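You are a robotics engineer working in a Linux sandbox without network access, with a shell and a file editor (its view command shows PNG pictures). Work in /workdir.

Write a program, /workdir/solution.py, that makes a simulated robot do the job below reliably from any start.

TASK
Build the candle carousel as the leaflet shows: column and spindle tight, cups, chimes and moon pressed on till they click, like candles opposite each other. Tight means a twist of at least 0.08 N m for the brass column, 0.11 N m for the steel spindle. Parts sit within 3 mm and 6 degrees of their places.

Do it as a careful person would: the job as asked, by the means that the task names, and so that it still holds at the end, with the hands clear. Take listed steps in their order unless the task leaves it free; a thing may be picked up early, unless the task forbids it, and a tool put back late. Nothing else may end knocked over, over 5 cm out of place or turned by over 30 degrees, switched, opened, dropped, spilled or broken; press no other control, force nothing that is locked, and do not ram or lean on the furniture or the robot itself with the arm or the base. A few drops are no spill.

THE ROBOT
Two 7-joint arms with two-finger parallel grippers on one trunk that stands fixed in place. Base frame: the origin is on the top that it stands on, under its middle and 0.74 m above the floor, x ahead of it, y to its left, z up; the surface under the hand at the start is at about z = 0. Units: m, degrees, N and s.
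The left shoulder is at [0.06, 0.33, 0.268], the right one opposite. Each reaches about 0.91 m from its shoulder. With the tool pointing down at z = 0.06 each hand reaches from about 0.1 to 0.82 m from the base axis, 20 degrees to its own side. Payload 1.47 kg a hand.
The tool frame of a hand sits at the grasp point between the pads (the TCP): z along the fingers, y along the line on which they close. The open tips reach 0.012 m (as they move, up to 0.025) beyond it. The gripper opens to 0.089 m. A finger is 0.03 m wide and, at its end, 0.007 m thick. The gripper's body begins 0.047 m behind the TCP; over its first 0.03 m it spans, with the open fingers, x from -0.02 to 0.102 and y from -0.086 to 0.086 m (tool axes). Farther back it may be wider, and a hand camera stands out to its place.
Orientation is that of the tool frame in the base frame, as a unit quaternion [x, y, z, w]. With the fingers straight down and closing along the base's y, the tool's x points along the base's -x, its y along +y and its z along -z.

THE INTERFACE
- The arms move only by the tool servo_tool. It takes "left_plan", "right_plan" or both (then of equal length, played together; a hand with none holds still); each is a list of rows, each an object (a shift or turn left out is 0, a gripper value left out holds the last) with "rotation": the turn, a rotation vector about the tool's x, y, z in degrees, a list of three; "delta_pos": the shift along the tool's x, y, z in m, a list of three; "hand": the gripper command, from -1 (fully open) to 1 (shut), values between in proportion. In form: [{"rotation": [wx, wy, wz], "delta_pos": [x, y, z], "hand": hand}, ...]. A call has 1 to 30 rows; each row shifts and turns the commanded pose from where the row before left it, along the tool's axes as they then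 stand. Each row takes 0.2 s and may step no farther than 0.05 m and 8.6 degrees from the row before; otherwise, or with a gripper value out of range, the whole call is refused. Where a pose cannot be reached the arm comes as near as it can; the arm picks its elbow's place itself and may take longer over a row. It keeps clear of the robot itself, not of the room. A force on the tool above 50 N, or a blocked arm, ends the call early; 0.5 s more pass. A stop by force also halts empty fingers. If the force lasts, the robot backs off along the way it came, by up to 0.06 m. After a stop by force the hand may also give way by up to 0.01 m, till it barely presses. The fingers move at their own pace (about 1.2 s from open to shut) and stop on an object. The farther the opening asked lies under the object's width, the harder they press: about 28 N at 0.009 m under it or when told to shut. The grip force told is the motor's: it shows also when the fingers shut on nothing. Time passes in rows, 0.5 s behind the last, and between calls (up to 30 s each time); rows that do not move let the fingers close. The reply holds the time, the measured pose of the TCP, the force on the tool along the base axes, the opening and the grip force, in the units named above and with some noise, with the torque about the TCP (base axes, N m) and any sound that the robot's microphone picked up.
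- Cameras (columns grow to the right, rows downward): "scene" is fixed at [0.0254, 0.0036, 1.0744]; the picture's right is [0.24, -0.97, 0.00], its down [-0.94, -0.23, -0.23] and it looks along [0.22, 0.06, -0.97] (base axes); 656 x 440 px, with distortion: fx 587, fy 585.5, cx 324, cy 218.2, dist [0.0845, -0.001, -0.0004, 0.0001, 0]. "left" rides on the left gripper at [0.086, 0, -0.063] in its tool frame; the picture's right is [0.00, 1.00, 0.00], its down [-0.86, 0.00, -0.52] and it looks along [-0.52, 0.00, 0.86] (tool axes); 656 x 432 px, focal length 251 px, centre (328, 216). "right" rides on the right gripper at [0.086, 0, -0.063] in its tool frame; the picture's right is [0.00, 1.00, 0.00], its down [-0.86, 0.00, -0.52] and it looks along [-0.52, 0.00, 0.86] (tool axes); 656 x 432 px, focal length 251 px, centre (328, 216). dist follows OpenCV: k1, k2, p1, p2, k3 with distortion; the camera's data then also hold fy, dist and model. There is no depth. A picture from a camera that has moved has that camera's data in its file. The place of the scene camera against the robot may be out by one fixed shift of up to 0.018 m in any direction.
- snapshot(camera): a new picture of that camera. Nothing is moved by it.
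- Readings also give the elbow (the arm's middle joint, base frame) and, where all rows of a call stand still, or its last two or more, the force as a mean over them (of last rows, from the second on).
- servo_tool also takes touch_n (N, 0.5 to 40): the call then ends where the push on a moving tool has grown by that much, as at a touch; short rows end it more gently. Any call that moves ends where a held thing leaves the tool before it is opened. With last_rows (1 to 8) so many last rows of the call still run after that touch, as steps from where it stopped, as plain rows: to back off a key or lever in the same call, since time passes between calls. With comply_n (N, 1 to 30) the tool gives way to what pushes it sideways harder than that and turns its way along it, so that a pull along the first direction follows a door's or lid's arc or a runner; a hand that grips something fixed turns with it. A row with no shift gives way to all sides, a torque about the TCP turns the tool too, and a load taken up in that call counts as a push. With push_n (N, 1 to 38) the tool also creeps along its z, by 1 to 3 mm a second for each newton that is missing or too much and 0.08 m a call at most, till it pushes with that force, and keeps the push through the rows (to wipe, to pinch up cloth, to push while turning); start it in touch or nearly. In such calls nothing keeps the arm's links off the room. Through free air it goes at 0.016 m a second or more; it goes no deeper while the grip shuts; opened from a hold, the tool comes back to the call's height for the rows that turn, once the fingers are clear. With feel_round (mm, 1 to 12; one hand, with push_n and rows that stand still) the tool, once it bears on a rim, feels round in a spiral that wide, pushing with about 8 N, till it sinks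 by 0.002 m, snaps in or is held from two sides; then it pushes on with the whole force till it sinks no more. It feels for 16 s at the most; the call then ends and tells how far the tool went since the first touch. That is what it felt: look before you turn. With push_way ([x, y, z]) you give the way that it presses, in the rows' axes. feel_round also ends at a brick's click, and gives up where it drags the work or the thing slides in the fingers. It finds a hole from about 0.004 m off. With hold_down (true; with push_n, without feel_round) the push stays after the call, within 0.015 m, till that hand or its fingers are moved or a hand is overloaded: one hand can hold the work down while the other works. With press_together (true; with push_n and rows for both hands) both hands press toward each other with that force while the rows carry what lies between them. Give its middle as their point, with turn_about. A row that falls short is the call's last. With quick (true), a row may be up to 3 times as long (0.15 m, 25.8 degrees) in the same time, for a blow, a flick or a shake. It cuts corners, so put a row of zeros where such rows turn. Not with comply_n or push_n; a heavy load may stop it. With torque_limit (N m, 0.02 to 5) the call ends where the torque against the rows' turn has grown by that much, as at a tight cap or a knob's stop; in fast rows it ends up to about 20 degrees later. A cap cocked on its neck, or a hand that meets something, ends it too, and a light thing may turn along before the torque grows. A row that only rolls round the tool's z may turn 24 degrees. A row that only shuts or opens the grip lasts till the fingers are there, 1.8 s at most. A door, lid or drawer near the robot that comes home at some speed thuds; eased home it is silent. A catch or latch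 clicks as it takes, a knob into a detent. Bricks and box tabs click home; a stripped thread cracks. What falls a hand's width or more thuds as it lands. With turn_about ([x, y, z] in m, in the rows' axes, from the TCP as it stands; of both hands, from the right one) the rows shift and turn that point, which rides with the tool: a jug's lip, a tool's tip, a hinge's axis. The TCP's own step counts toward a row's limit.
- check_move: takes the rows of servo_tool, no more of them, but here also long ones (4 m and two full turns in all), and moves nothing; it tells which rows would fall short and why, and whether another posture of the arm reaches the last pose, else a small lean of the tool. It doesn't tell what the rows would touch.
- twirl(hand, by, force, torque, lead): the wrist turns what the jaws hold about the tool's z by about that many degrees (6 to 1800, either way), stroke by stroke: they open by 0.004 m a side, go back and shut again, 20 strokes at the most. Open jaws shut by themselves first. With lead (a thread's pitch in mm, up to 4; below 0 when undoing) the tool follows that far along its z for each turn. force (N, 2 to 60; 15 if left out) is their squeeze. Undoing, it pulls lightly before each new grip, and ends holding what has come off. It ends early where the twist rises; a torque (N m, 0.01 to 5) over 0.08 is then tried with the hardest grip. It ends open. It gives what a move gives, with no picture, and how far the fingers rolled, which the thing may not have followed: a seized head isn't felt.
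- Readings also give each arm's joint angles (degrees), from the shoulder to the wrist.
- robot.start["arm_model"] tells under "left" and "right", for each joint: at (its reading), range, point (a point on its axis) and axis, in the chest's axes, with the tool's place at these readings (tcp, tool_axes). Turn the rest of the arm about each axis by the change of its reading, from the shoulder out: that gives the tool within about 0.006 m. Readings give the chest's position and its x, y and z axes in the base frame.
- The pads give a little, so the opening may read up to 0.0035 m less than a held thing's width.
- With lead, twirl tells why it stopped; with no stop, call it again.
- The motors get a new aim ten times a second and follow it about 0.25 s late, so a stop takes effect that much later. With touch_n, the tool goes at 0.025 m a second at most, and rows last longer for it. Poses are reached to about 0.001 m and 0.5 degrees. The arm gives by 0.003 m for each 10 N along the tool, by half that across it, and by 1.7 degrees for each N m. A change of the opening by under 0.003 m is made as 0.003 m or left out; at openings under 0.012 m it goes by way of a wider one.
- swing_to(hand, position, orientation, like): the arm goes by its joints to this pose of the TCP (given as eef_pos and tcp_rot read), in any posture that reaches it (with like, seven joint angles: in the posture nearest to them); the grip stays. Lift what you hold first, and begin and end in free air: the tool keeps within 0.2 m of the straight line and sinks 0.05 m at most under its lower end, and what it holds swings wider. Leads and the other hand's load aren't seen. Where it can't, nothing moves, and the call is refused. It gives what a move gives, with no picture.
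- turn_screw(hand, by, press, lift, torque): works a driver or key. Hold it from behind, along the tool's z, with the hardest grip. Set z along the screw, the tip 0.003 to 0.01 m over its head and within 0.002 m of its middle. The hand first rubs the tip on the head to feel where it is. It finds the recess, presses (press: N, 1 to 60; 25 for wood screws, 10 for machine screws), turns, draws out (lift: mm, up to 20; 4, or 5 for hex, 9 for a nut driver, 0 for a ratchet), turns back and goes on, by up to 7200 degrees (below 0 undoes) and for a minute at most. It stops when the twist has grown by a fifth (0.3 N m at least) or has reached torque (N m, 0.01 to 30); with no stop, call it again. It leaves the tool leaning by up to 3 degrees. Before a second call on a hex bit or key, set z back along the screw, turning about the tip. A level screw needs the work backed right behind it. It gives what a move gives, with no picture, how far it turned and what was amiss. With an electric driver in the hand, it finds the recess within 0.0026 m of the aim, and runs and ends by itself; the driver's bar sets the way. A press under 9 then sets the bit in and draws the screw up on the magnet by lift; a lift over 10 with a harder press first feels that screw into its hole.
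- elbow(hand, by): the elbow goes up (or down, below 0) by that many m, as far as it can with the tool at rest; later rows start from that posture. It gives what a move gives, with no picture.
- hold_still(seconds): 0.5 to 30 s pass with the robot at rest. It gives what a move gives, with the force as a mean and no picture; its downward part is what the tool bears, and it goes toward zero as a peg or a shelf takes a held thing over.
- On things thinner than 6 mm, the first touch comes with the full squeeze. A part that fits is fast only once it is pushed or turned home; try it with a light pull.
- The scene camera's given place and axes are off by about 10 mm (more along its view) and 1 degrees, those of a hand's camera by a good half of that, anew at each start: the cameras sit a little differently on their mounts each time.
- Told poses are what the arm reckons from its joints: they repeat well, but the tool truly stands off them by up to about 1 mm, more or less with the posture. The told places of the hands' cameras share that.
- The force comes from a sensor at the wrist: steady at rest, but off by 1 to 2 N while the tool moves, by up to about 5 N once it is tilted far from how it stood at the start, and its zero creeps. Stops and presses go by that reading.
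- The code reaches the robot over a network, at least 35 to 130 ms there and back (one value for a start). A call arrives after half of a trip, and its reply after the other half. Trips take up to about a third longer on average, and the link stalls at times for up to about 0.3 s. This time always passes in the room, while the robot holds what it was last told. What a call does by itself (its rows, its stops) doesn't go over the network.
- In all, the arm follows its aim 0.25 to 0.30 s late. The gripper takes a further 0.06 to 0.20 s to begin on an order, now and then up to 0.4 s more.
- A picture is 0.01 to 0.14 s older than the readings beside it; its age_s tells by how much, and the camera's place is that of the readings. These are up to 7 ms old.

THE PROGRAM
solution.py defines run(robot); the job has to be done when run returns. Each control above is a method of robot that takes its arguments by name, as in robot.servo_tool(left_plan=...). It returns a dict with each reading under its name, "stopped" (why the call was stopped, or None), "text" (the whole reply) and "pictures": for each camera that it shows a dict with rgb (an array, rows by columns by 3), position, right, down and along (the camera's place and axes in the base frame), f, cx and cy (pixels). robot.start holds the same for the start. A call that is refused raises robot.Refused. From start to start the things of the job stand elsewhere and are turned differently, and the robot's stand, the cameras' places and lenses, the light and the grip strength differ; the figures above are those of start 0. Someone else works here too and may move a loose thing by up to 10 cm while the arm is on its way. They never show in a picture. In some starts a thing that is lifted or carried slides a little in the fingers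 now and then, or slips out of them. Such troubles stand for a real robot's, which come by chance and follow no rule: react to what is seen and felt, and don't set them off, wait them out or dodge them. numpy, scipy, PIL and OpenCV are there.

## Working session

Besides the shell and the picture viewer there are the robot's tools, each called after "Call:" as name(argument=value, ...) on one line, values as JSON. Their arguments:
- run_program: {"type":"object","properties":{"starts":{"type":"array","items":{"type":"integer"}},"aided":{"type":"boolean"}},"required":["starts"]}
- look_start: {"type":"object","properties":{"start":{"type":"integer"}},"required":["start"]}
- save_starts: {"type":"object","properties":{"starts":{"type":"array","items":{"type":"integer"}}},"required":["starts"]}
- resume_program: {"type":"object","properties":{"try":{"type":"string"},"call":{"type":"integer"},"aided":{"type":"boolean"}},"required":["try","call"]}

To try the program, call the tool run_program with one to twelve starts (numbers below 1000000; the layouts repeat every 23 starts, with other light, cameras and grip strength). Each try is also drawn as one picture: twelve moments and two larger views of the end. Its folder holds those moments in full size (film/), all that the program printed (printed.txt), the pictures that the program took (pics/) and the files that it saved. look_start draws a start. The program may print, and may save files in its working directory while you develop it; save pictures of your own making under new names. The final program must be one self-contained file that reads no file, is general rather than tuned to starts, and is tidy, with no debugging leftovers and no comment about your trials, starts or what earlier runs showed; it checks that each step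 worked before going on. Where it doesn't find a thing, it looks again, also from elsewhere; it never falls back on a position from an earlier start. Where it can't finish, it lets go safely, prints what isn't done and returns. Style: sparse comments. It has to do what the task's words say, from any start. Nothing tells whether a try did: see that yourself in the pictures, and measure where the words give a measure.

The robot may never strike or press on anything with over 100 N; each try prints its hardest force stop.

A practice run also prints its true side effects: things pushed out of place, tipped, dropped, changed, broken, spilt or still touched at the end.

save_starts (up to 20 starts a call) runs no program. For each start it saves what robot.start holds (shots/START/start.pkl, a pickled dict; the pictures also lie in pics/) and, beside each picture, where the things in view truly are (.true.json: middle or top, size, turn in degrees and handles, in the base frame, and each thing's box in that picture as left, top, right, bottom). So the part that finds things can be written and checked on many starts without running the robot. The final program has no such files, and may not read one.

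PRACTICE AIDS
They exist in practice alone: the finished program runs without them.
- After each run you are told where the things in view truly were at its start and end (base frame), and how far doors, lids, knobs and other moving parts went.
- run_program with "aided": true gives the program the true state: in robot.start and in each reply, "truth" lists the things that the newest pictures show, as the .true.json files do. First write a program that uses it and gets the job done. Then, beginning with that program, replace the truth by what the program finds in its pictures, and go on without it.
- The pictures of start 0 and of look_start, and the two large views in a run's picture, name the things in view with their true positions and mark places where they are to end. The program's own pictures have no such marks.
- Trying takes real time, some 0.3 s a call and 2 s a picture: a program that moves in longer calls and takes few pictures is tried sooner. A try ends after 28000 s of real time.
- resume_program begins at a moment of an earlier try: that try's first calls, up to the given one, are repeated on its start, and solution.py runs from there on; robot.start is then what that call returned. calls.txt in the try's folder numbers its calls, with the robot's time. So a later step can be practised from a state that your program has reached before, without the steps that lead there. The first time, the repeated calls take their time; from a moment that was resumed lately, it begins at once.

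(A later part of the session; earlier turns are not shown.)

```bash
cd /workdir; ls; wc -l dev/src/*.py; cat dev/build.py
```

```text
dev
pics
runs
shots
solution.py
start0
   120 dev/src/a_geo.py
   158 dev/src/b_shape.py
   103 dev/src/c_parts.py
   110 dev/src/d_kin.py
   188 dev/src/e_fit.py
   136 dev/src/f_space.py
   220 dev/src/g_hand.py
   158 dev/src/h_find.py
   193 dev/src/i_scene.py
   114 dev/src/j_grasp.py
   101 dev/src/k_plan.py
   478 dev/src/l_cell.py
  2079 total
import glob,sys
src=''.join(open(f).read() for f in sorted(glob.glob('/workdir/dev/src/*.py')))
for n in sys.argv[1:]: src+='\n\n'+open('/workdir/dev/ex/%s.py'%n).read()
compile(src,'solution.py','exec'); open('/workdir/solution.py','w').write(src); print(len(src.splitlines()),'lines')
```

```bash
cd /workdir; cat dev/src/a_geo.py dev/src/b_shape.py dev/src/c_parts.py dev/src/d_kin.py
```

```text
"""Builds the candle carousel with two arms, guided by the hand cameras."""
import collections
import copy
import functools
import itertools

import cv2
import numpy as np
from scipy.linalg import block_diag
from scipy.spatial import ConvexHull, cKDTree
from scipy.spatial.transform import Rotation

MM = 0.001
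HANDS = ("left", "right")
OTHER = {"left": "right", "right": "left"}
EX, EY, EZ = np.eye(3)


# ---------------------------------------------------------------- geometry

def unit(v):
    v = np.asarray(v, float)
    return v / np.maximum(np.linalg.norm(v, axis=-1, keepdims=True), 1e-12)


def norm(v):
    return np.linalg.norm(v, axis=-1)


def frame(rot=None, pos=(0, 0, 0)):
    T = np.eye(4)
    if rot is not None:
        T[:3, :3] = rot
    T[:3, 3] = pos
    return T


def shift(x=0.0, y=0.0, z=0.0):
    return frame(None, (x, y, z))


def turn(axis, degrees):
    return frame(Rotation.from_rotvec(unit(axis) * np.radians(degrees)).as_matrix())


def twist(v):
    return frame(Rotation.from_rotvec(v[3:6]).as_matrix(), v[:3])


def untwist(T):
    return np.r_[T[:3, 3], Rotation.from_matrix(T[:3, :3]).as_rotvec()]


def inv(T):
    return frame(T[:3, :3].T, -T[:3, :3].T @ T[:3, 3])


def apply(T, points):
    return np.asarray(points, float) @ T[:3, :3].T + T[:3, 3]


def moved(T, by):
    return shift(*by) @ T


def angle(a, b):
    return np.degrees(np.arccos(np.clip(np.sum(unit(a) * unit(b), -1), -1, 1)))


def apart(A, B):
    """Distance and angle between two poses."""
    v = untwist(inv(A) @ B)
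    return norm(v[:3]), np.degrees(norm(v[3:]))


def yaw_of(T):
    return np.degrees(np.arctan2(T[1, 0] - T[0, 1], T[0, 0] + T[1, 1]))


def tilt_of(T):
    return angle(T[:3, 2], EZ)


def upright(pos, yaw=0.0):
    return moved(turn(EZ, yaw), pos)


def aligning(a, b):
    """The smallest rotation that takes direction a to b."""
    axis = np.cross(a, b)
    if norm(axis) < 1e-9:
        axis = np.cross(a, [0.6, 0.48, 0.64])
    return turn(axis, angle(a, b))


def between(A, B, s):
    rot = Rotation.from_matrix(A[:3, :3].T @ B[:3, :3]).as_rotvec()
    return frame(A[:3, :3] @ Rotation.from_rotvec(rot * s).as_matrix(), A[:3, 3] + s * (B[:3, 3] - A[:3, 3]))


def steps(A, B, length, degrees):
    distance, turned = apart(A, B)
    n = int(max(1, np.ceil(distance / length - 1e-6), np.ceil(turned / degrees - 1e-6)))
    return [between(A, B, (i + 1) / n) for i in range(n)]


def wrapped(degrees):
    return (degrees + 180) % 360 - 180


def cross_matrix(w):
    return np.array([[0, -w[2], w[1]], [w[2], 0, -w[0]], [-w[1], w[0], 0]])


DOWN = frame(np.diag([-1.0, 1.0, -1.0]))


def pointing(yaw, lean=0.0, roll=0.0):
    """Tool pointing down with its camera behind it as seen along yaw, leaning forward and sideways."""
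    return turn(EZ, yaw) @ turn(EY, -lean) @ turn(EX, roll) @ DOWN


# ---------------------------------------------------------------- shapes (sizes in mm)

def circle(r, z, x=0.0, y=0.0, n=32):
    a = np.arange(n) * 2 * np.pi / n
    return np.c_[x + r * np.cos(a), y + r * np.sin(a), np.full(n, z)]


def lathe(*profile, x=0.0, y=0.0, n=24):
    return np.vstack([circle(r, z, x, y, n) for r, z in profile])


def rod(r, z0, z1, **where):
    return lathe((r, z0), (r, z1), **where)


def block(xs, ys, zs):
    return np.array(list(itertools.product(xs, ys, zs)), float)


def square(half, z, x=0.0):
    return np.array([(x + half, half, z), (x - half, half, z), (x - half, -half, z), (x + half, -half, z)])


def along(a, b, spacing):
    n = max(1, round(norm(b - a) / spacing))
    return a + (np.arange(n)[:, None] + 0.5) / n * (b - a)


def sphere(n):
    z, a = 1 - (2 * np.arange(n) + 1) / n, 2.39996 * np.arange(n)
    return np.c_[np.sqrt(1 - z * z) * np.cos(a), np.sqrt(1 - z * z) * np.sin(a), z]


SIGHTS = sphere(160)


class Solid:
    """A union of convex pieces, each given by its corners."""

    def __init__(self, pieces, spacing=5.0):
        self.pieces = [np.asarray(p) * MM for p in pieces]
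        self.hulls = [ConvexHull(p) for p in self.pieces]
        planes = [h.equations[np.unique(h.equations.round(5), axis=0, return_index=True)[1]] for h in self.hulls]
        self.planes, self.first = np.vstack(planes), np.cumsum([0] + [len(p) for p in planes[:-1]])
        self.corners = np.vstack(self.pieces)
        self.middle = (self.corners.min(0) + self.corners.max(0)) / 2
        self.radius = norm(self.corners - self.middle).max()
        skin = np.vstack([self.corners] + [along(a, b, spacing * MM) for a, b, *_ in self.ridges()])
        self.skin = skin[np.unique(np.floor(skin / (spacing * MM)), axis=0, return_index=True)[1]]

    def ridges(self):
        """Ends of each edge, the normals of its two faces, and its piece."""
        for number, (points, hull) in enumerate(zip(self.pieces, self.hulls)):
            for i, (corners, beside) in enumerate(zip(hull.simplices, hull.neighbors)):
                for k, j in enumerate(beside):
                    n1, n2 = hull.equations[i, :3], hull.equations[j, :3]
                    if j > i and n1 @ n2 < 0.9998:
                        yield points[corners[k - 1]], points[corners[k - 2]], n1, n2, number

    def depth(self, points):
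        """How far each point is outside of each piece."""
        return np.maximum.reduceat(points @ self.planes[:, :3].T + self.planes[:, 3], self.first, -1)

    def crossing(self, eye, points):
        """Where the lines from the eye (0) through the points (1) enter the solid; inf where they miss."""
        slope = ((points - eye) @ self.planes[:, :3].T).astype(np.float32)
        room = -(self.planes[:, :3] @ eye + self.planes[:, 3] + 0.1 * MM).astype(np.float32)
        t = room / np.where(np.abs(slope) < 1e-9, np.float32(1e-9), slope)
        enter = np.maximum.reduceat(np.where(slope < 0, t, 0), self.first, 1)
        leave = np.minimum.reduceat(np.where(slope < 0, np.inf, t), self.first, 1)
        return np.where(enter < leave, enter, np.inf).min(1)


class Balls:
    def __init__(self, centres, radii):
        self.centres, self.radii, self.middle = centres, radii, centres.mean(0)
        self.radius = (norm(centres - self.middle) + radii).max()

    def crossing(self, eye, points):
        ahead = unit(points - eye) @ (self.centres - eye).T
        inside = self.radii ** 2 - norm(self.centres - eye) ** 2 + ahead ** 2
        enter = ahead - np.sqrt(np.maximum(inside, 0))
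        return np.where((inside > 0) & (enter > 0), enter, np.inf).min(1) / norm(points - eye)


class Shape(Solid):
    """A solid with samples along every edge that can show in a picture.

    marks are (outline, face normal, tone): holes and painted lines, darker (-1) or brighter (+1) inside.
    """

    def __init__(self, pieces, marks=(), tone=0, spacing=1.3):
        super().__init__(pieces, 2.5 * spacing)
        rows = []
        for a, b, n1, n2, number in self.ridges():
            rest = unit(b - a), n1, n2, unit(n1 + n2), (n1 @ n2 < 0.5, tone, number)
            rows += [(p, *rest) for p in along(a, b, spacing * MM)]
        for outline, normal, mark_tone in marks:
            outline, normal = np.asarray(outline) * MM, np.asarray(normal, float)
            for a, b in zip(outline, np.roll(outline, -1, 0)):
                out = unit(np.cross(b - a, normal))
                out *= np.sign(out @ (a - outline.mean(0)))
                rows += [(p, unit(b - a), normal, normal, out, (2, mark_tone, -1)) for p in along(a, b, spacing * MM)]
        rows = np.array(rows)
        mine = np.arange(len(pieces)) == rows[:, 5, 2:3]
        ways = rows[:, 4], rows[:, 2] - 0.9 * rows[:, 3], rows[:, 3] - 0.9 * rows[:, 2]
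        buried = np.any([np.where(mine, 1, self.depth(rows[:, 0] + 0.15 * MM * w)).min(1) < 0 for w in ways], 0)
        rows = rows[np.where(rows[:, 5, 0] == 2, self.depth(rows[:, 0]).min(1) > -0.2 * MM, ~buried)]
        self.at, self.tangent, self.n1, self.n2, self.out = rows[:, :5].transpose(1, 0, 2).copy()
        self.crease, self.tone = rows[:, 5, 0], rows[:, 5, 1]
        self.turned = self.depth(apply(turn(EZ, 33), self.corners)).min(1).max() > MM

    def contour(self, eye, most=260):
        """The edge samples seen from the eye, and how surely each shows: 1 on the outer outline."""
        sight = eye - self.at
        f1, f2 = (sight * self.n1).sum(1) > 0, (sight * self.n2).sum(1) > 0
        index = np.flatnonzero((f1 != f2) | (f1 & (self.crease > 0)))
        index = index[np.linspace(0, len(index) - 1, min(len(index), most)).astype(int)]
        hit = self.crossing(eye, self.at[index] + 0.25 * MM * self.out[index] * (self.crease[index, None] < 2))
        index, hit = index[hit > 1], hit[hit > 1]
        rim = (f1 != f2)[index]
        clear = (rim & ((hit - 1) * norm(sight[index]) > 3 * MM)) | (self.crease[index] == 2)
        return index, np.where(rim & np.isinf(hit), 1, np.where(clear, 0.6, 0.2))

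    def tones(self, index, trust):
        return self.tone[index] * ((trust == 1) | (self.crease[index] == 2))

    def silhouettes(self):
        """For each of SIGHTS: points on the outer outline, their outward normals and the outline's length."""
        points, normals, lengths = [], [], []
        for sight in SIGHTS:
            index, trust = self.contour(self.middle + sight * max(0.25, 2 * self.radius), 160)
            index = index[trust == 1] if (trust == 1).any() else index
            across = np.cross(self.tangent[index], sight)
            run = np.cumsum(norm(across))
            picks = np.searchsorted(run, (np.arange(28) + 0.5) / 28 * run[-1])
            index, across = index[picks], unit(across[picks])
            points.append(self.at[index])
            normals.append(across * np.sign((across * self.out[index]).sum(1, keepdims=True)))
            flat = self.corners @ aligning(EZ, sight)[:3, :2]
            lengths.append(ConvexHull(flat).area)
        return np.float32(points), np.float32(normals), np.array(lengths) / np.max(lengths)

    def rests(self):
        """The shape's own directions that can point down when it lies still, and a share for each."""
        centre = np.average([p.mean(0) for p in self.pieces], 0, [h.volume for h in self.hulls])
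        faces = ConvexHull(self.corners - centre).equations
        faces = faces[np.unique(faces.round(3), axis=0, return_index=True)[1]]
        feet = -faces[:, 3:] * faces[:, :3]
        steady = ((feet @ faces[:, :3].T + faces[:, 3]).max(1) < 0.7 * MM) & (faces[:, 3] > -0.02)
        downs = np.vstack([-EZ, faces[steady, :3]])
        alike = downs @ downs.T > 0.85 if self.turned else np.abs(downs[:, 2] - downs[:, 2:]) < 0.2
        share = 1 / alike.sum(1) + (np.arange(len(downs)) == 0)
        return downs, share / share.sum()


# ---------------------------------------------------------------- the parts and the gripper (sizes in mm)

def base_plan():
    pins = [rod(2.6, 13, 22.6, x=58 * np.cos(a), y=58 * np.sin(a), n=12) for a in np.radians([45, 135, 225, 315])]
    rings = [(circle(r, 14, n=64), EZ, tone) for r, tone in ((72.3, 1), (70, -1), (19.8, 1), (17.5, -1))]
    return [lathe((77.8, 2.5), (77.8, 9.6), (72.5, 14), n=96), rod(2.9, 13, 24.6, n=12), *pins], rings, 0, 2


def bar_plan():
    pins = [rod(2.4, 6, 17.7, x=x, n=10) for x in (-41, 41)]
    holes = [(circle(4, 13.5, n=16), EZ, 0), (circle(4, 0, n=16), -EZ, 0)]
    return [block((-48.3, 48.3), (-5.6, 5.6), (0, 6.7)), rod(8.8, 0, 13.5), *pins], holes


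def hub_plan():
    turns = [turn(EZ, 72 * k) for k in range(5)]
    sockets = [apply(T, block((12.9, 24.7), (-5.9, 5.9), (5, 19.2))) for T in turns]
    mouths = [(apply(T, square(3.15, 19.2, 18.8)), EZ, -1) for T in turns]
    return [rod(25.9, 3.6, 6.6, n=48), rod(9.1, 0, 21.7), rod(2.5, 20, 33.3, n=12), *sockets], mouths


def vane_plan():
    outline = ((12.5, 5.2), (54.3, 15.5), (60.6, 14.8), (65.9, 10.3), (71, 3.2))
    blade = [(x, side * half, z) for x, half in outline for side in (-1, 1) for z in (-0.6, 0.6)]
    return [block((-2.7, 2.7), (-2.9, 2.9), (-13.8, 1)), block((-2.7, 13.1), (-2.9, 2.9), (0, 13)),
            apply(shift(0, 0, 6.75) @ turn(EX, 28), blade)], ()


def moon_plan():
    outer, inner = np.radians(np.linspace(52, 310, 13)), np.radians(np.linspace(76.5, 285.5, 13))
    outer = np.c_[2.2 + 13.8 * np.cos(outer), 30.9 + 13.8 * np.sin(outer)]
    inner = np.c_[8.1 + 11.1 * np.cos(inner), 31 + 11.1 * np.sin(inner)]
    crescent = [[(x, y, z) for x, z in (*outer[k:k + 2], *inner[k:k + 2]) for y in (-1.73, 1.73)] for k in range(12)]
    return [rod(6.83, 0, 15.6), *crescent], [bore()]


def bore(r=3.0):
    return circle(r, 0, n=12), -EZ, -1


def plan_of(name):
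    """The convex pieces, the marks, the tone and the sample spacing."""
    return {
        "base": base_plan, "bar": bar_plan, "hub": hub_plan, "vane": vane_plan, "moon": moon_plan,
        "column": lambda: ([rod(8.85, 0, 74.5), rod(3.85, 74, 87.5, n=16), lathe((2.7, 86), (2.7, 97.5), (1.7, 98.5), n=16)],
                           [bore()]),
        "spindle": lambda: ([lathe((8.05, 0), (8.05, 39), (2.9, 51)), lathe((1.9, 50), (1.9, 69.8), (0.9, 71.7), n=12)],
                            [bore()]),
        "chime": lambda: ([lathe((16.75, 0), (16.75, 1), (15.85, 5), (12.8, 10.5), (6.8, 15.4), n=32), rod(5.9, 14, 27.7)],
                          [bore(), (circle(6, 0), -EZ, 1)]),
        "cup": lambda: ([rod(8.45, 0, 12), rod(16, 11.4, 13, n=32), rod(9.8, 12, 27.5)],
                        [bore(), (circle(7.2, 27.5, n=24), EZ, 0)]),
        "candle": lambda: ([lathe((6.4, 0), (6.4, 93.7), (2.3, 99.3))], (), 0, 1.6),
        "board": lambda: ([block((-145, 145), (-120, 120), (17.5, 18))], (), 1, 5),
        "leaflet": lambda: ([np.vstack([block((x, x + 1), (-210.5, 210.5), (z,)) for x, z in ((0, 0.5), (146, 258))])],
                            (), 1, 7),
        "finger": lambda: ([np.vstack([block((-15.1, 15.1), (0.15, 7), (-37, -1.3)), block((-13.9, 13.9), (0.15, 7), (-0.1,))]),
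                            block((-7.4, 7.4), (6, 13.7), (-37, -10.5))], (), -1),
    }[name]()


@functools.cache
def shape_of(kind, above=-99):
    """The shape of a thing, or what shows of it above a level when it stands in a hole."""
    pieces, *rest = plan_of(kind.split()[-1])
    return Shape([np.maximum(piece, (-999, -999, above)) for piece in pieces], *rest)


# Each kind of part: its material, how many there are, and its level at the top of a board's hole.
KINDS = {"hub": ("brass", 1, None), "cup": ("brass", 4, None), "column": ("brass", 1, 10), "moon": ("brass", 1, None),
         "chime": ("copper", 2, None), "purple candle": ("purple", 2, 14), "bar": ("black", 1, None),
         "vane": ("pale", 5, -1.5), "white candle": ("pale", 2, 14), "spindle": ("dull", 1, 10)}


def knuckle_angle(opening):
    return np.arccos((opening / 2 - 0.009) / 0.055) - np.arctan2(42.04, 35.46)


def tip_of(opening):
    """How far the finger tips reach beyond the TCP."""
    a = knuckle_angle(opening)
    return 0.012 + 0.03546 * np.sin(a) + 0.04204 * (np.cos(a) - 1)


@functools.cache
def gripper_shape(millimetres, camera=True):
    """Two pads, two backings, then the links and the body."""
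    h, tip = millimetres / 2, tip_of(millimetres * MM) / MM
    knee = apply(turn(EX, np.degrees(knuckle_angle(millimetres * MM))), (0, 45, 18))[1:] + (35, -91)

    def link(half, r, *joints):
        return np.vstack([circle(r, x, y, z, n=8)[:, [2, 0, 1]] for y, z in joints for x in (-half, half)])

    finger = [block((-15.2, 15.2), (h, h + 7), (tip - 40, tip)), block((-7.5, 7.5), (h + 6, h + 14), (tip - 42, tip - 10)),
              link(15, 8, (20, -76), (h + 11, tip - 46)), link(9, 9, (h + 11, tip - 46), (h + 26, tip - 61)),
              link(9, 9, (35, -91), knee, (h + 26, tip - 61))]
    body = [np.vstack([block((-22, 28), (-44, 44), (-47,)), block((-24, 30), (-53, 53), (-70,)),
                       lathe((38, -100), (38, -150), n=12), block((-24, 24), (-53, 53), (-120,))]),
            block((-58, -30), (-18, 18), (-128, -83)), block((76, 108), (-16, 16), (-104, -68)),
            np.vstack([block((30,), (-14, 14), (-132, -112)), block((95,), (-14, 14), (-108, -88))])]
    return Solid([p * (1, side, 1) for p in finger for side in (1, -1)] + body[:4 if camera else 2])


# ---------------------------------------------------------------- the arms

# Balls round the links of the stretched-out arm, from its shoulder: link, x, y, z, radius.
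ARM_BALLS = np.array([
    (0, 0, 0, -0.24, 0.052), (0, 0, 0, -0.2, 0.052), (0, 0, 0, -0.16, 0.052), (0, 0, 0, -0.12, 0.052),
    (1, 0, 0, -0.08, 0.052), (1, 0, 0.01, -0.04, 0.054), (1, 0, 0, 0, 0.052), (1, 0, 0.04, 0, 0.052),
    (2, 0, 0.075, 0, 0.052), (2, 0, 0.075, 0.045, 0.048), (2, 0, 0.06, 0.085, 0.048), (2, 0, 0.02, 0.1, 0.05),
    (2, 0, 0, 0.125, 0.05), (2, 0, 0, 0.16, 0.05), (3, 0, 0, 0.2, 0.05), (3, 0.025, -0.005, 0.245, 0.052),
    (3, 0.0525, 0, 0.293, 0.05), (3, 0.0525, -0.04, 0.293, 0.05), (4, 0.0525, -0.075, 0.293, 0.05),
    (4, 0.025, -0.07, 0.33, 0.047), (4, 0, -0.045, 0.36, 0.047), (4, -0.025, -0.005, 0.38, 0.048),
    (4, -0.025, 0, 0.42, 0.047), (4, -0.025, 0, 0.46, 0.047), (5, -0.025, 0, 0.5, 0.046),
    (5, -0.025, -0.025, 0.53, 0.044), (5, -0.025, -0.06, 0.56, 0.038), (5, -0.025, -0.07, 0.6, 0.038),
    (5, -0.025, -0.06, 0.6355, 0.044), (5, -0.025, -0.02, 0.6355, 0.044), (6, -0.025, 0.025, 0.6355, 0.044),
    (6, -0.063, 0.01, 0.64, 0.044), (6, -0.101, 0, 0.635, 0.044), (6, -0.101, 0, 0.665, 0.044),
    (6, -0.101, 0, 0.695, 0.044), (6, -0.101, 0, 0.725, 0.044)])
BALL_LINK = ARM_BALLS[:, 0].astype(int)
BALL_RADIUS = ARM_BALLS[:, 4]


class Arm:
    """Kinematics of one arm; joint angles in degrees, batched along the first axis."""

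    def __init__(self, model, chest):
        back, points, axes = chest, [], []
        for point, axis, at in zip(np.array(model["point"]), unit(model["axis"]), model["at"]):
            points.append(apply(back, point))
            axes.append(back[:3, :3] @ axis)
            back = back @ shift(*point) @ turn(axis, -at) @ shift(*-point)
        self.tool = back @ frame(Rotation.from_matrix(np.array(model["tool_axes"]).T).as_matrix(), model["tcp"])
        self.points, self.axes = np.array(points), np.array(axes)
        self.spin = np.array([cross_matrix(w) for w in axes])
        self.spin2 = self.spin @ self.spin
        self.low, self.high = np.array(model["range"]).T
        self.shoulder = self.points[0]
        self.side = np.sign(self.axes[0, 2])
        self.centres = self.shoulder + ARM_BALLS[:, 1:4] * (1, self.side, 1)

    def links(self, q):
        a = np.radians(q)[:, :, None, None]
        joint = np.zeros((len(q), 7, 4, 4))
        joint[..., :3, :3] = np.eye(3) + np.sin(a) * self.spin + (1 - np.cos(a)) * self.spin2
        joint[..., :3, 3] = self.points - (joint[..., :3, :3] @ self.points[:, :, None])[..., 0]
        joint[..., 3, 3] = 1
        out = np.empty((len(q), 8, 4, 4))
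        out[:, 0] = np.eye(4)
        for i in range(7):
            out[:, i + 1] = out[:, i] @ joint[:, i]
        return out

    def pose(self, q):
        return self.links(np.atleast_2d(q))[:, 7] @ self.tool

    def balls(self, q):
        L = self.links(np.atleast_2d(q))[:, BALL_LINK]
        return (L[..., :3, :3] @ self.centres[:, :, None])[..., 0] + L[..., :3, 3]

    def solve(self, targets, q, rounds=30):
        """Joint angles near q that reach the targets, and which of them do."""
        q = np.array(q, float)
        for i in range(rounds + 1):
            L = self.links(q)
            T = L[:, 7] @ self.tool
            rot = Rotation.from_matrix(targets[..., :3, :3] @ T[:, :3, :3].transpose(0, 2, 1)).as_rotvec()
            miss = np.c_[targets[..., :3, 3] - T[:, :3, 3], 0.25 * rot]
            if i == rounds or norm(miss).max(initial=0) < 2e-5:
                return q, norm(miss) < 3e-4
            w = (L[:, :7, :3, :3] @ self.axes[:, :, None])[..., 0]
            p = (L[:, :7, :3, :3] @ self.points[:, :, None])[..., 0] + L[:, :7, :3, 3]
            J = np.concatenate([np.cross(w, T[:, None, :3, 3] - p), 0.25 * w], 2)
            damping = (1e-5 + 0.02 * norm(miss))[:, None, None] * np.eye(6)
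            step = np.degrees(J @ np.linalg.solve(J.transpose(0, 2, 1) @ J + damping, miss[..., None]))[..., 0]
            q += step / np.maximum(1, np.abs(step).max(1, keepdims=True) / 25)

    def room(self, q):
        return np.minimum(q - self.low, self.high - q).min(-1)

    def awkwardness(self, q):
        tight = np.maximum(0, 25 - np.minimum(q - self.low, self.high - q))
        straight_wrist = np.maximum(0, 25 - np.abs(q[..., 5]))
        elbow = self.balls(q)[:, 16, 2]
        twisted = (q[..., 2] / 150) ** 2 + (q[..., 4] / 170) ** 2 + 0.5 * (q[..., 5] < 0)
        return ((tight ** 2).sum(-1) + straight_wrist ** 2) / 300 + 8 * np.maximum(0, 0.52 - elbow) + twisted

    def postures(self, target, near=None):
        """Different joint sets that reach the target, within the joints' ranges."""
        wrist = apply(target, (0, 0, -0.2)) - self.shoulder
        bearing = np.degrees(np.arctan2(wrist[1], wrist[0]))
        side = self.side
        seeds = np.array([(side * (bearing - swivel), -10, side * swivel, 125, roll, 60 if abs(roll) < 100 else -30, 0)
                          for swivel in (-60, -30, 0, 30, 60) for roll in (-150, -70, 0, 70, 150)], float)
        rot = Rotation.from_matrix(self.pose(seeds)[:, :3, :3].transpose(0, 2, 1) @ target[:3, :3]).as_quat()
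        seeds[:, 6] = side * np.degrees(2 * np.arctan2(rot[:, 2], rot[:, 3]))
        if near is not None:
            seeds = np.vstack([near, seeds])
        q, reached = self.solve(target, seeds)
        q = (q + 178) % 360 - 178
        q[:, 3] = (q[:, 3] + 90) % 360 - 90
        return q[reached & (self.room(q) > 4)]

    def follow(self, q, poses):
        """The postures passed on straight lines through the poses from each of q; NaN where that fails."""
        path, here = [q], poses[0]
        for pose in poses[1:]:
            for T in steps(here, pose, 0.04, 20):
                q, reached = self.solve(T, q, 8)
                path.append(np.where((reached & (self.room(q) > 4))[:, None], q, np.nan))
            here = pose
        return np.stack(path, 1)
```

```bash
cd /workdir; cat dev/src/e_fit.py dev/src/f_space.py
```

```text
# ---------------------------------------------------------------- pictures and edge fitting

def adjoint(T):
    R = T[:3, :3]
    return np.block([[R, cross_matrix(T[:3, 3]) @ R], [np.zeros((3, 3)), R]])


def spread(mm, degrees):
    return np.r_[np.broadcast_to(mm, 3) * MM, np.radians(np.broadcast_to(degrees, 3))]


def doubt(mm, degrees, pivot=np.eye(4)):
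    """How firmly a pose is known, from its spread along and about the axes of a pivot that is fixed to it."""
    scaled = adjoint(inv(pivot)) / spread(mm, degrees)[:, None]
    return scaled.T @ scaled


class Pose:
    def __init__(self, T=np.eye(4)):
        self.T = T


class Body(Pose):
    def __init__(self, shape, T=np.eye(4)):
        super().__init__(T)
        self.shape = shape

    def middle(self):
        return apply(self.T, self.shape.middle)

    def skin(self, most=9999):
        return apply(self.T, self.shape.skin[::1 + len(self.shape.skin) // most])


def hidden(eye, points, others):
    """Which of the points the others hide from the eye."""
    rays, reach, hid = unit(points - eye), norm(points - eye), np.zeros(len(points), bool)
    for other in others:
        to_middle = other.middle() - eye
        near = ~hid & (norm(to_middle - (rays @ to_middle)[:, None] * rays) < other.shape.radius)
        near &= reach > norm(to_middle) - other.shape.radius
        if near.any():
            back = inv(other.T)
            hid[near] = other.shape.crossing(apply(back, eye), apply(back, points[near])) < 0.995
    return hid


class View:
    """One picture; mount corrects the told place of the camera on its hand, error that of the hand."""

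    def __init__(self, picture, mount):
        self.rgb = cv2.GaussianBlur(picture["rgb"].astype(np.float32), (0, 0), 0.6)
        axes = np.c_[picture["right"], picture["down"], picture["along"]]
        self.told = frame(Rotation.from_matrix(axes).as_matrix(), picture["position"])
        self.f, self.centre = picture["f"], np.array([picture["cx"], picture["cy"]]) - 0.5
        self.size = np.array(self.rgb.shape[1::-1])
        self.mount, self.error = mount, Pose()
        self.gripper, self.fingers, self.screens, self.masks = None, [], [], {}

    def camera(self, riding=False):
        return self.told @ self.mount.T if riding else self.told @ self.mount.T @ self.error.T

    def eye(self):
        return self.camera()[:3, 3]

    def pixels(self, local):
        return local[..., :2] / np.maximum(local[..., 2:], 1e-3) * self.f + self.centre

    def project(self, points):
        return self.pixels(apply(inv(self.camera()), points))

    def within(self, uv, margin=3):
        return ((uv > margin) & (uv < self.size - 1 - margin)).all(-1)

    def ground(self, uv, z):
        """Where the pixels' rays meet the level z."""
        C = self.camera()
        rays = np.c_[(np.atleast_2d(uv) - self.centre) / self.f, np.ones(np.size(uv) // 2)] @ C[:3, :3].T
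        return C[:3, 3] + rays * (z - C[2, 3]) / np.minimum(rays[:, 2:], -1e-3)

    def sample(self, uv, image=None):
        uv = uv.astype(np.float32)
        return cv2.remap(self.rgb if image is None else image, uv[..., 0], uv[..., 1], cv2.INTER_LINEAR,
                         borderMode=cv2.BORDER_REPLICATE)

    def covered(self, others):
        """Pixels in which the robot or the others hide the table."""
        key = tuple(others)
        if key not in self.masks:
            uv = np.stack(np.meshgrid(*(np.arange(4, n, 8) for n in self.size)), -1)
            hid = hidden(self.eye(), self.ground(uv.reshape(-1, 2), 0.002), [self.gripper, *self.screens, *others])
            self.masks[key] = cv2.dilate(hid.reshape(uv.shape[:2]).astype(np.uint8), np.ones((3, 3), np.uint8))
        return cv2.resize(self.masks[key] * np.uint8(255), tuple(self.size)) > 200

    def contour(self, body, others=(), most=260):
        T = inv(self.camera()) @ body.T
        if T[2, 3] + body.shape.radius < 0.02:
            return np.zeros(0, int), np.zeros(0)
        index, trust = body.shape.contour(inv(T)[:3, 3], most)
        local = apply(T, body.shape.at[index])
        seen = self.within(self.pixels(local)) & (local[:, 2] > 0.02)
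        index, trust = index[seen], trust[seen]
        others = [o for o in (*self.fingers, *self.screens, *others) if o is not body]
        seen = ~hidden(self.eye(), apply(body.T, body.shape.at[index]), others)
        return index[seen], trust[seen]

    def lines(self, body, index):
        """The samples in the camera's frame, their pixels and the outward normals there."""
        T = inv(self.camera(body in self.fingers)) @ body.T
        local = apply(T, body.shape.at[index])
        uv = self.pixels(local)
        run = unit(self.pixels(local + 1e-4 * body.shape.tangent[index] @ T[:3, :3].T) - uv)
        out = self.pixels(local + 1e-4 * body.shape.out[index] @ T[:3, :3].T) - uv
        normal = run[:, ::-1] * (1, -1)
        return local, uv, normal * np.where((normal * out).sum(1, keepdims=True) < 0, -1, 1)

    def edges(self, uv, normal, reach, tone):
        """Offset and strength (0 to 1) of the likeliest edge across each sample."""
        steps = np.arange(-np.ceil(reach) - 1.5, np.ceil(reach) + 1.6, 0.5)
        line = uv[:, None] + steps[:, None] * normal[:, None]
        side = normal[:, None, ::-1] * (1, -1)
        colour = (self.sample(line) + self.sample(line + side) + self.sample(line - side)) / 3
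        change = colour[:, 2:] - colour[:, :-2]
        slope, level = norm(change), colour[:, 1:-1] + 25
        relative = change / level
        contrast = np.sqrt(relative.mean(2) ** 2 + 9 * relative.var(2))
        contrast[change.sum(2) * tone[:, None] > 0] = 0
        before, here, after = slope[:, :-2], slope[:, 1:-1], slope[:, 2:]
        offset = steps[2:-2] + 0.25 * np.clip((before - after) / np.minimum(before - 2 * here + after, -1e-6), -1, 1)
        strength = contrast[:, 1:-1] ** 2 / (contrast[:, 1:-1] ** 2 + 0.05 ** 2) * ((here >= before) & (here > after))
        merit = strength * (1 + 0.15 * np.log(contrast[:, 1:-1] + 1e-3)) * np.exp(-0.7 * (offset / reach) ** 2)
        best = np.arange(len(uv)), merit.argmax(1)
        return offset[best], strength[best]


def fit(sights, doubts, others=(), reaches=(6, 4, 3, 2, 1.5, 1.5), most=260):
    """Moves the poses that are in doubt until the bodies' edges lie on those in the views; sights are (view, body)."""
    free, first = list(doubts), [pose.T for pose in doubts]
    bodies = list(dict.fromkeys([*others, *(b for v, b in sights if b not in v.fingers)]))
    for reach in reaches:
        matches = []
        for view, body in sights:
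            index, trust = view.contour(body, bodies, most)
            if len(index) > 5:
                _, uv, normal = view.lines(body, index)
                offset, strength = view.edges(uv, normal, reach, body.shape.tones(index, trust))
                weight = strength * trust * min(1, 60 / len(index))
                matches.append((view, body, index, uv + offset[:, None] * normal, normal, weight))
        for _ in range(2):
            H = block_diag(*doubts.values())
            g = H @ np.concatenate([untwist(inv(pose.T) @ T) for pose, T in zip(free, first)])
            for view, body, index, found, normal, weight in matches:
                riding = body in view.fingers
                T = inv(view.camera(riding)) @ body.T
                local = apply(T, body.shape.at[index])
                miss = ((found - view.pixels(local)) * normal).sum(1)
                a = view.f / local[:, 2:] * np.c_[normal, -(normal * local[:, :2]).sum(1) / local[:, 2]]
                J, links = np.c_[a, np.cross(local, a)], np.zeros((6, len(g)))
                for pose, link in ((body, adjoint(T)), (view.mount, -np.eye(6)), (view.error, -np.eye(6) * (not riding))):
                    if pose in free:
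                        links[:, 6 * free.index(pose):6 * free.index(pose) + 6] = link
                w = weight / (0.35 * reach) ** 2 / (1 + (miss / (0.45 * reach)) ** 2)
                H += links.T @ (J.T * w) @ J @ links
                g += links.T @ (J.T * w) @ miss
            for pose, step in zip(free, np.linalg.solve(H, g).reshape(-1, 6)):
                pose.T = pose.T @ twist(step)


def agreement(view, body, others=(), tolerance=0.8):
    """How much of the body's outline lies on edges in the view (0 to 1), and how long it is in samples."""
    index, trust = view.contour(body, others)
    index, trust = index[trust > 0.5], trust[trust > 0.5]
    if len(index) < 6:
        return 0.0, 0
    _, uv, normal = view.lines(body, index)
    offset, strength = view.edges(uv, normal, 2 * tolerance, body.shape.tones(index, trust))
    rare = np.exp(8 * (normal @ normal.T - 1)).sum(1) ** -0.7
    return float(np.average(strength * np.exp(-0.5 * (offset / tolerance) ** 2), weights=rare)), len(index)


def rating(views, body, others=(), tolerance=0.8):
    """How well the body's outline lies on edges in the views (0 to 1), and how many full views that rests on."""
    found = np.array([agreement(view, body, others, tolerance) for view in views]).reshape(-1, 2)
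    reach = np.array([norm(view.eye() - body.middle()) for view in views])
    weight = np.minimum(1, found[:, 1] / 50) * np.minimum(1, 0.3 / reach) ** 2
    return found[:, 0] @ weight / (weight.sum() + 1e-9), weight.sum()


# ---------------------------------------------------------------- keeping clear

GRIPPER_MARGIN = np.array([0.6, 0.6, 1, 1, 2, 2, 2, 2, 2, 2, 5, 5, 6, 6]) * MM
TOOL_BALLS = np.array([(0, 0, -0.11, 0.056), (0, 0.055, -0.06, 0.035), (0, -0.055, -0.06, 0.035), (0, 0, -0.01, 0.05),
                       (0.092, 0, -0.088, 0.026)])
FAR = 0.05

Way = collections.namedtuple("Way", "cost high postures")


class Space:
    """What one hand has to keep clear of, with the other arm as it is or in a posture to come.

    The methods give the room to spare, up to FAR.
    """

    def __init__(self, hand, skip=(), extra=(), other_q=None, other_opening=None):
        cell, other = hand.cell, hand.other
        self.hand, self.arm = hand, hand.arm
        other_q = other.q if other_q is None else other_q
        gripper = Body(gripper_shape(round((other_opening or other.opening) / MM)), other.arm.pose(other_q)[0])
        fixtures = [*cell.fixtures, *extra]
        self.points = np.vstack([b.skin() for b in (*cell.parts, *fixtures, gripper) if b not in skip and b is not hand.held])
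        self.tree = cKDTree(self.points[np.unique(np.floor(self.points / 0.008) @ (1, 1e3, 1e6), return_index=True)[1]])
        self.balls = other.arm.balls(other_q)[0]
        self.planes = np.vstack([b.shape.planes @ inv(b.T) for b in fixtures])
        starts = np.cumsum([0] + [len(b.shape.planes) for b in fixtures])
        self.first = np.concatenate([b.shape.first + start for b, start in zip(fixtures, starts)])

    def over_fixtures(self, points):
        return np.maximum.reduceat(points @ self.planes[:, :3].T + self.planes[:, 3], self.first, -1).min(-1)

    def around(self, shape, T, margin):
        back = inv(T)
        local = apply(back, self.points)
        local = local[((local > shape.corners.min(0) - FAR / 2) & (local < shape.corners.max(0) + FAR / 2)).all(1)]
        corner_margin = np.repeat(np.broadcast_to(margin, len(shape.pieces)), [len(p) for p in shape.pieces])
        return min((shape.depth(local) - margin).min(initial=FAR / 2),
                   (shape.depth(apply(back, self.balls)).min(1) - BALL_RADIUS).min() - 0.012,
                   (self.over_fixtures(apply(T, shape.corners)) - corner_margin).min())

    def tool(self, T, opening, load=None):
        """load is a body in the tool's frame."""
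        spare = self.around(gripper_shape(round(opening / MM)), T, GRIPPER_MARGIN)
        return spare if load is None or spare < 0 else min(spare, self.around(load.shape, T @ load.T, 0.5 * MM))

    def sweep(self, poses, opening, load=None, enough=0.0):
        spare = self.tool(poses[0], opening, load)
        for A, B in zip(poses, poses[1:]):
            for T in steps(A, B, 0.008, 5):
                if spare < enough:
                    return spare
                spare = min(spare, self.tool(T, opening, load))
        return spare

    def links(self, q):
        balls = self.arm.balls(q)
        moving, radius = balls[:, BALL_LINK > 1], BALL_RADIUS[BALL_LINK > 1]
        gaps = [np.minimum(self.tree.query(moving, distance_upper_bound=0.12)[0], self.over_fixtures(moving)) - radius - 0.01,
                (norm(moving[:, :, None] - self.balls) - BALL_RADIUS).min(2) - radius - 0.015]
        T = self.arm.pose(q)
        tool = TOOL_BALLS[:, :3] @ T[:, :3, :3].transpose(0, 2, 1) + T[:, None, :3, 3]
        for far_end, radii, last_link in ((tool, TOOL_BALLS[:, 3], 4), (balls[:, 26:], BALL_RADIUS[26:], 2)):
            near_end = BALL_LINK <= last_link
            gaps.append((norm(far_end[:, :, None] - balls[:, None, near_end]) - BALL_RADIUS[near_end]).min(2) - radii)
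        return np.hstack(gaps).min(1).clip(max=FAR)

    def swing(self, a, b, opening, load, enough):
        """Whether the joints can go straight from a to b; near either end it may be as tight as that end is."""
        coarse = self.arm.pose(np.linspace(a, b, 9))
        length = norm(np.diff(coarse[:, :3, 3], axis=0)).sum() + 0.002 * np.abs(b - a).max()
        path = np.linspace(a, b, int(length / 0.014) + 2)
        links, poses = self.links(path), self.arm.pose(path)
        gone = np.linspace(0, length, len(path))
        if (links < np.minimum(0.004, min(links[0], links[-1]) - 0.002)).any():
            return False
        ends = [self.tool(poses[i], opening, load) for i in (0, -1)]
        needed = np.minimum(enough, np.minimum(ends[0] + 0.1 * gone, ends[1] + 0.1 * gone[::-1]) - 0.002)
        order = sorted(range(1, len(path) - 1), key=lambda i: -(i & -i))
        return all(self.tool(poses[i], opening, load) >= needed[i] for i in order)

    def routes(self, start, goal, opening, load):
        """Lists of postures that lead to the goal, the plainest first."""
        known = {}

        def free(a, b):
            key = a.tobytes() + b.tobytes()
            if key not in known:
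                known[key] = self.swing(a, b, opening, load, 0.014)
            return known[key]

        def aside(q, by):
            T = self.arm.pose(q)[0]
            path = self.arm.follow(q[None], [T, moved(T, by)])[0]
            return [] if np.isnan(path).any() else [path[-1]]

        def exits(q):
            T = self.arm.pose(q)[0]
            ways = [0.07 * EZ, 0.16 * EZ, 0.28 * EZ, -0.1 * T[:3, 2], (0, 0.15 * np.sign(self.arm.shoulder[1]), 0.1)]
            return [p for by in ways for p in aside(q, np.array(by)) if free(q, p)]

        def lengths(route):
            return np.abs(np.diff([start, *route], axis=0)).max(1).sum() + 40 * len(route)

        if free(start, goal):
            yield [goal]
        outs, ins = exits(start), exits(goal)
        plain = [[p, goal] for p in outs + ins] + [[a, b, goal] for a in outs for b in ins]
        middle = (start + goal) / 2
        scatter = np.random.default_rng(0).normal(size=(40, 7)) * (25, 12, 20, 20, 35, 30, 45)
        detours = [np.clip(middle + d - (0, 0, 0, 15, 0, 0, 0), self.arm.low + 6, self.arm.high - 6) for d in scatter]
        detours = [p for p in detours if self.links(p[None])[0] > 0.01 and self.tool(self.arm.pose(p)[0], opening, load) > 0.02]
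        wide = [[*outs[-2:-1], p, *ins[-2:-1], goal] for p in detours] + [[*outs[:1], p, *ins[:1], goal] for p in detours]
        for route in sorted(plain, key=lengths) + sorted(wide, key=lengths):
            if all(free(a, b) for a, b in zip([start, *route], route)):
                yield route

    def way(self, poses, opening, load=None, above=0.0, margin=0.003):
        """How the tool can come down on the first pose from a safe height and follow the others, if it can."""
        bottom = apply(poses[0], gripper_shape(round(opening / MM)).corners)[:, 2].min()
        if load:
            bottom = min(bottom, apply(poses[0] @ load.T, load.shape.corners)[:, 2].min())
        high = moved(poses[0], max(0, max(above, self.hand.cell.level()) + 0.008 - bottom) * EZ)
        if self.sweep([poses[0], high], opening, load, margin) < margin:
            return None
        paths = self.arm.follow(self.arm.postures(high, self.hand.q), [high, *poses])
        paths = paths[~np.isnan(paths).any((1, 2))]
        if not len(paths):
            return None
        spare = self.links(paths.reshape(-1, 7)).reshape(len(paths), -1).min(1)
        cost = self.arm.awkwardness(paths.reshape(-1, 7)).reshape(len(paths), -1).max(1)
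        cost += np.abs(paths[:, 0] - self.hand.q).max(1) / 200 + np.maximum(0, 0.03 - spare) / 0.02
        order = [i for i in np.argsort(cost) if spare[i] > 0.004]
        return Way(cost[order[0]], high, paths[order, 0]) if order else None
```

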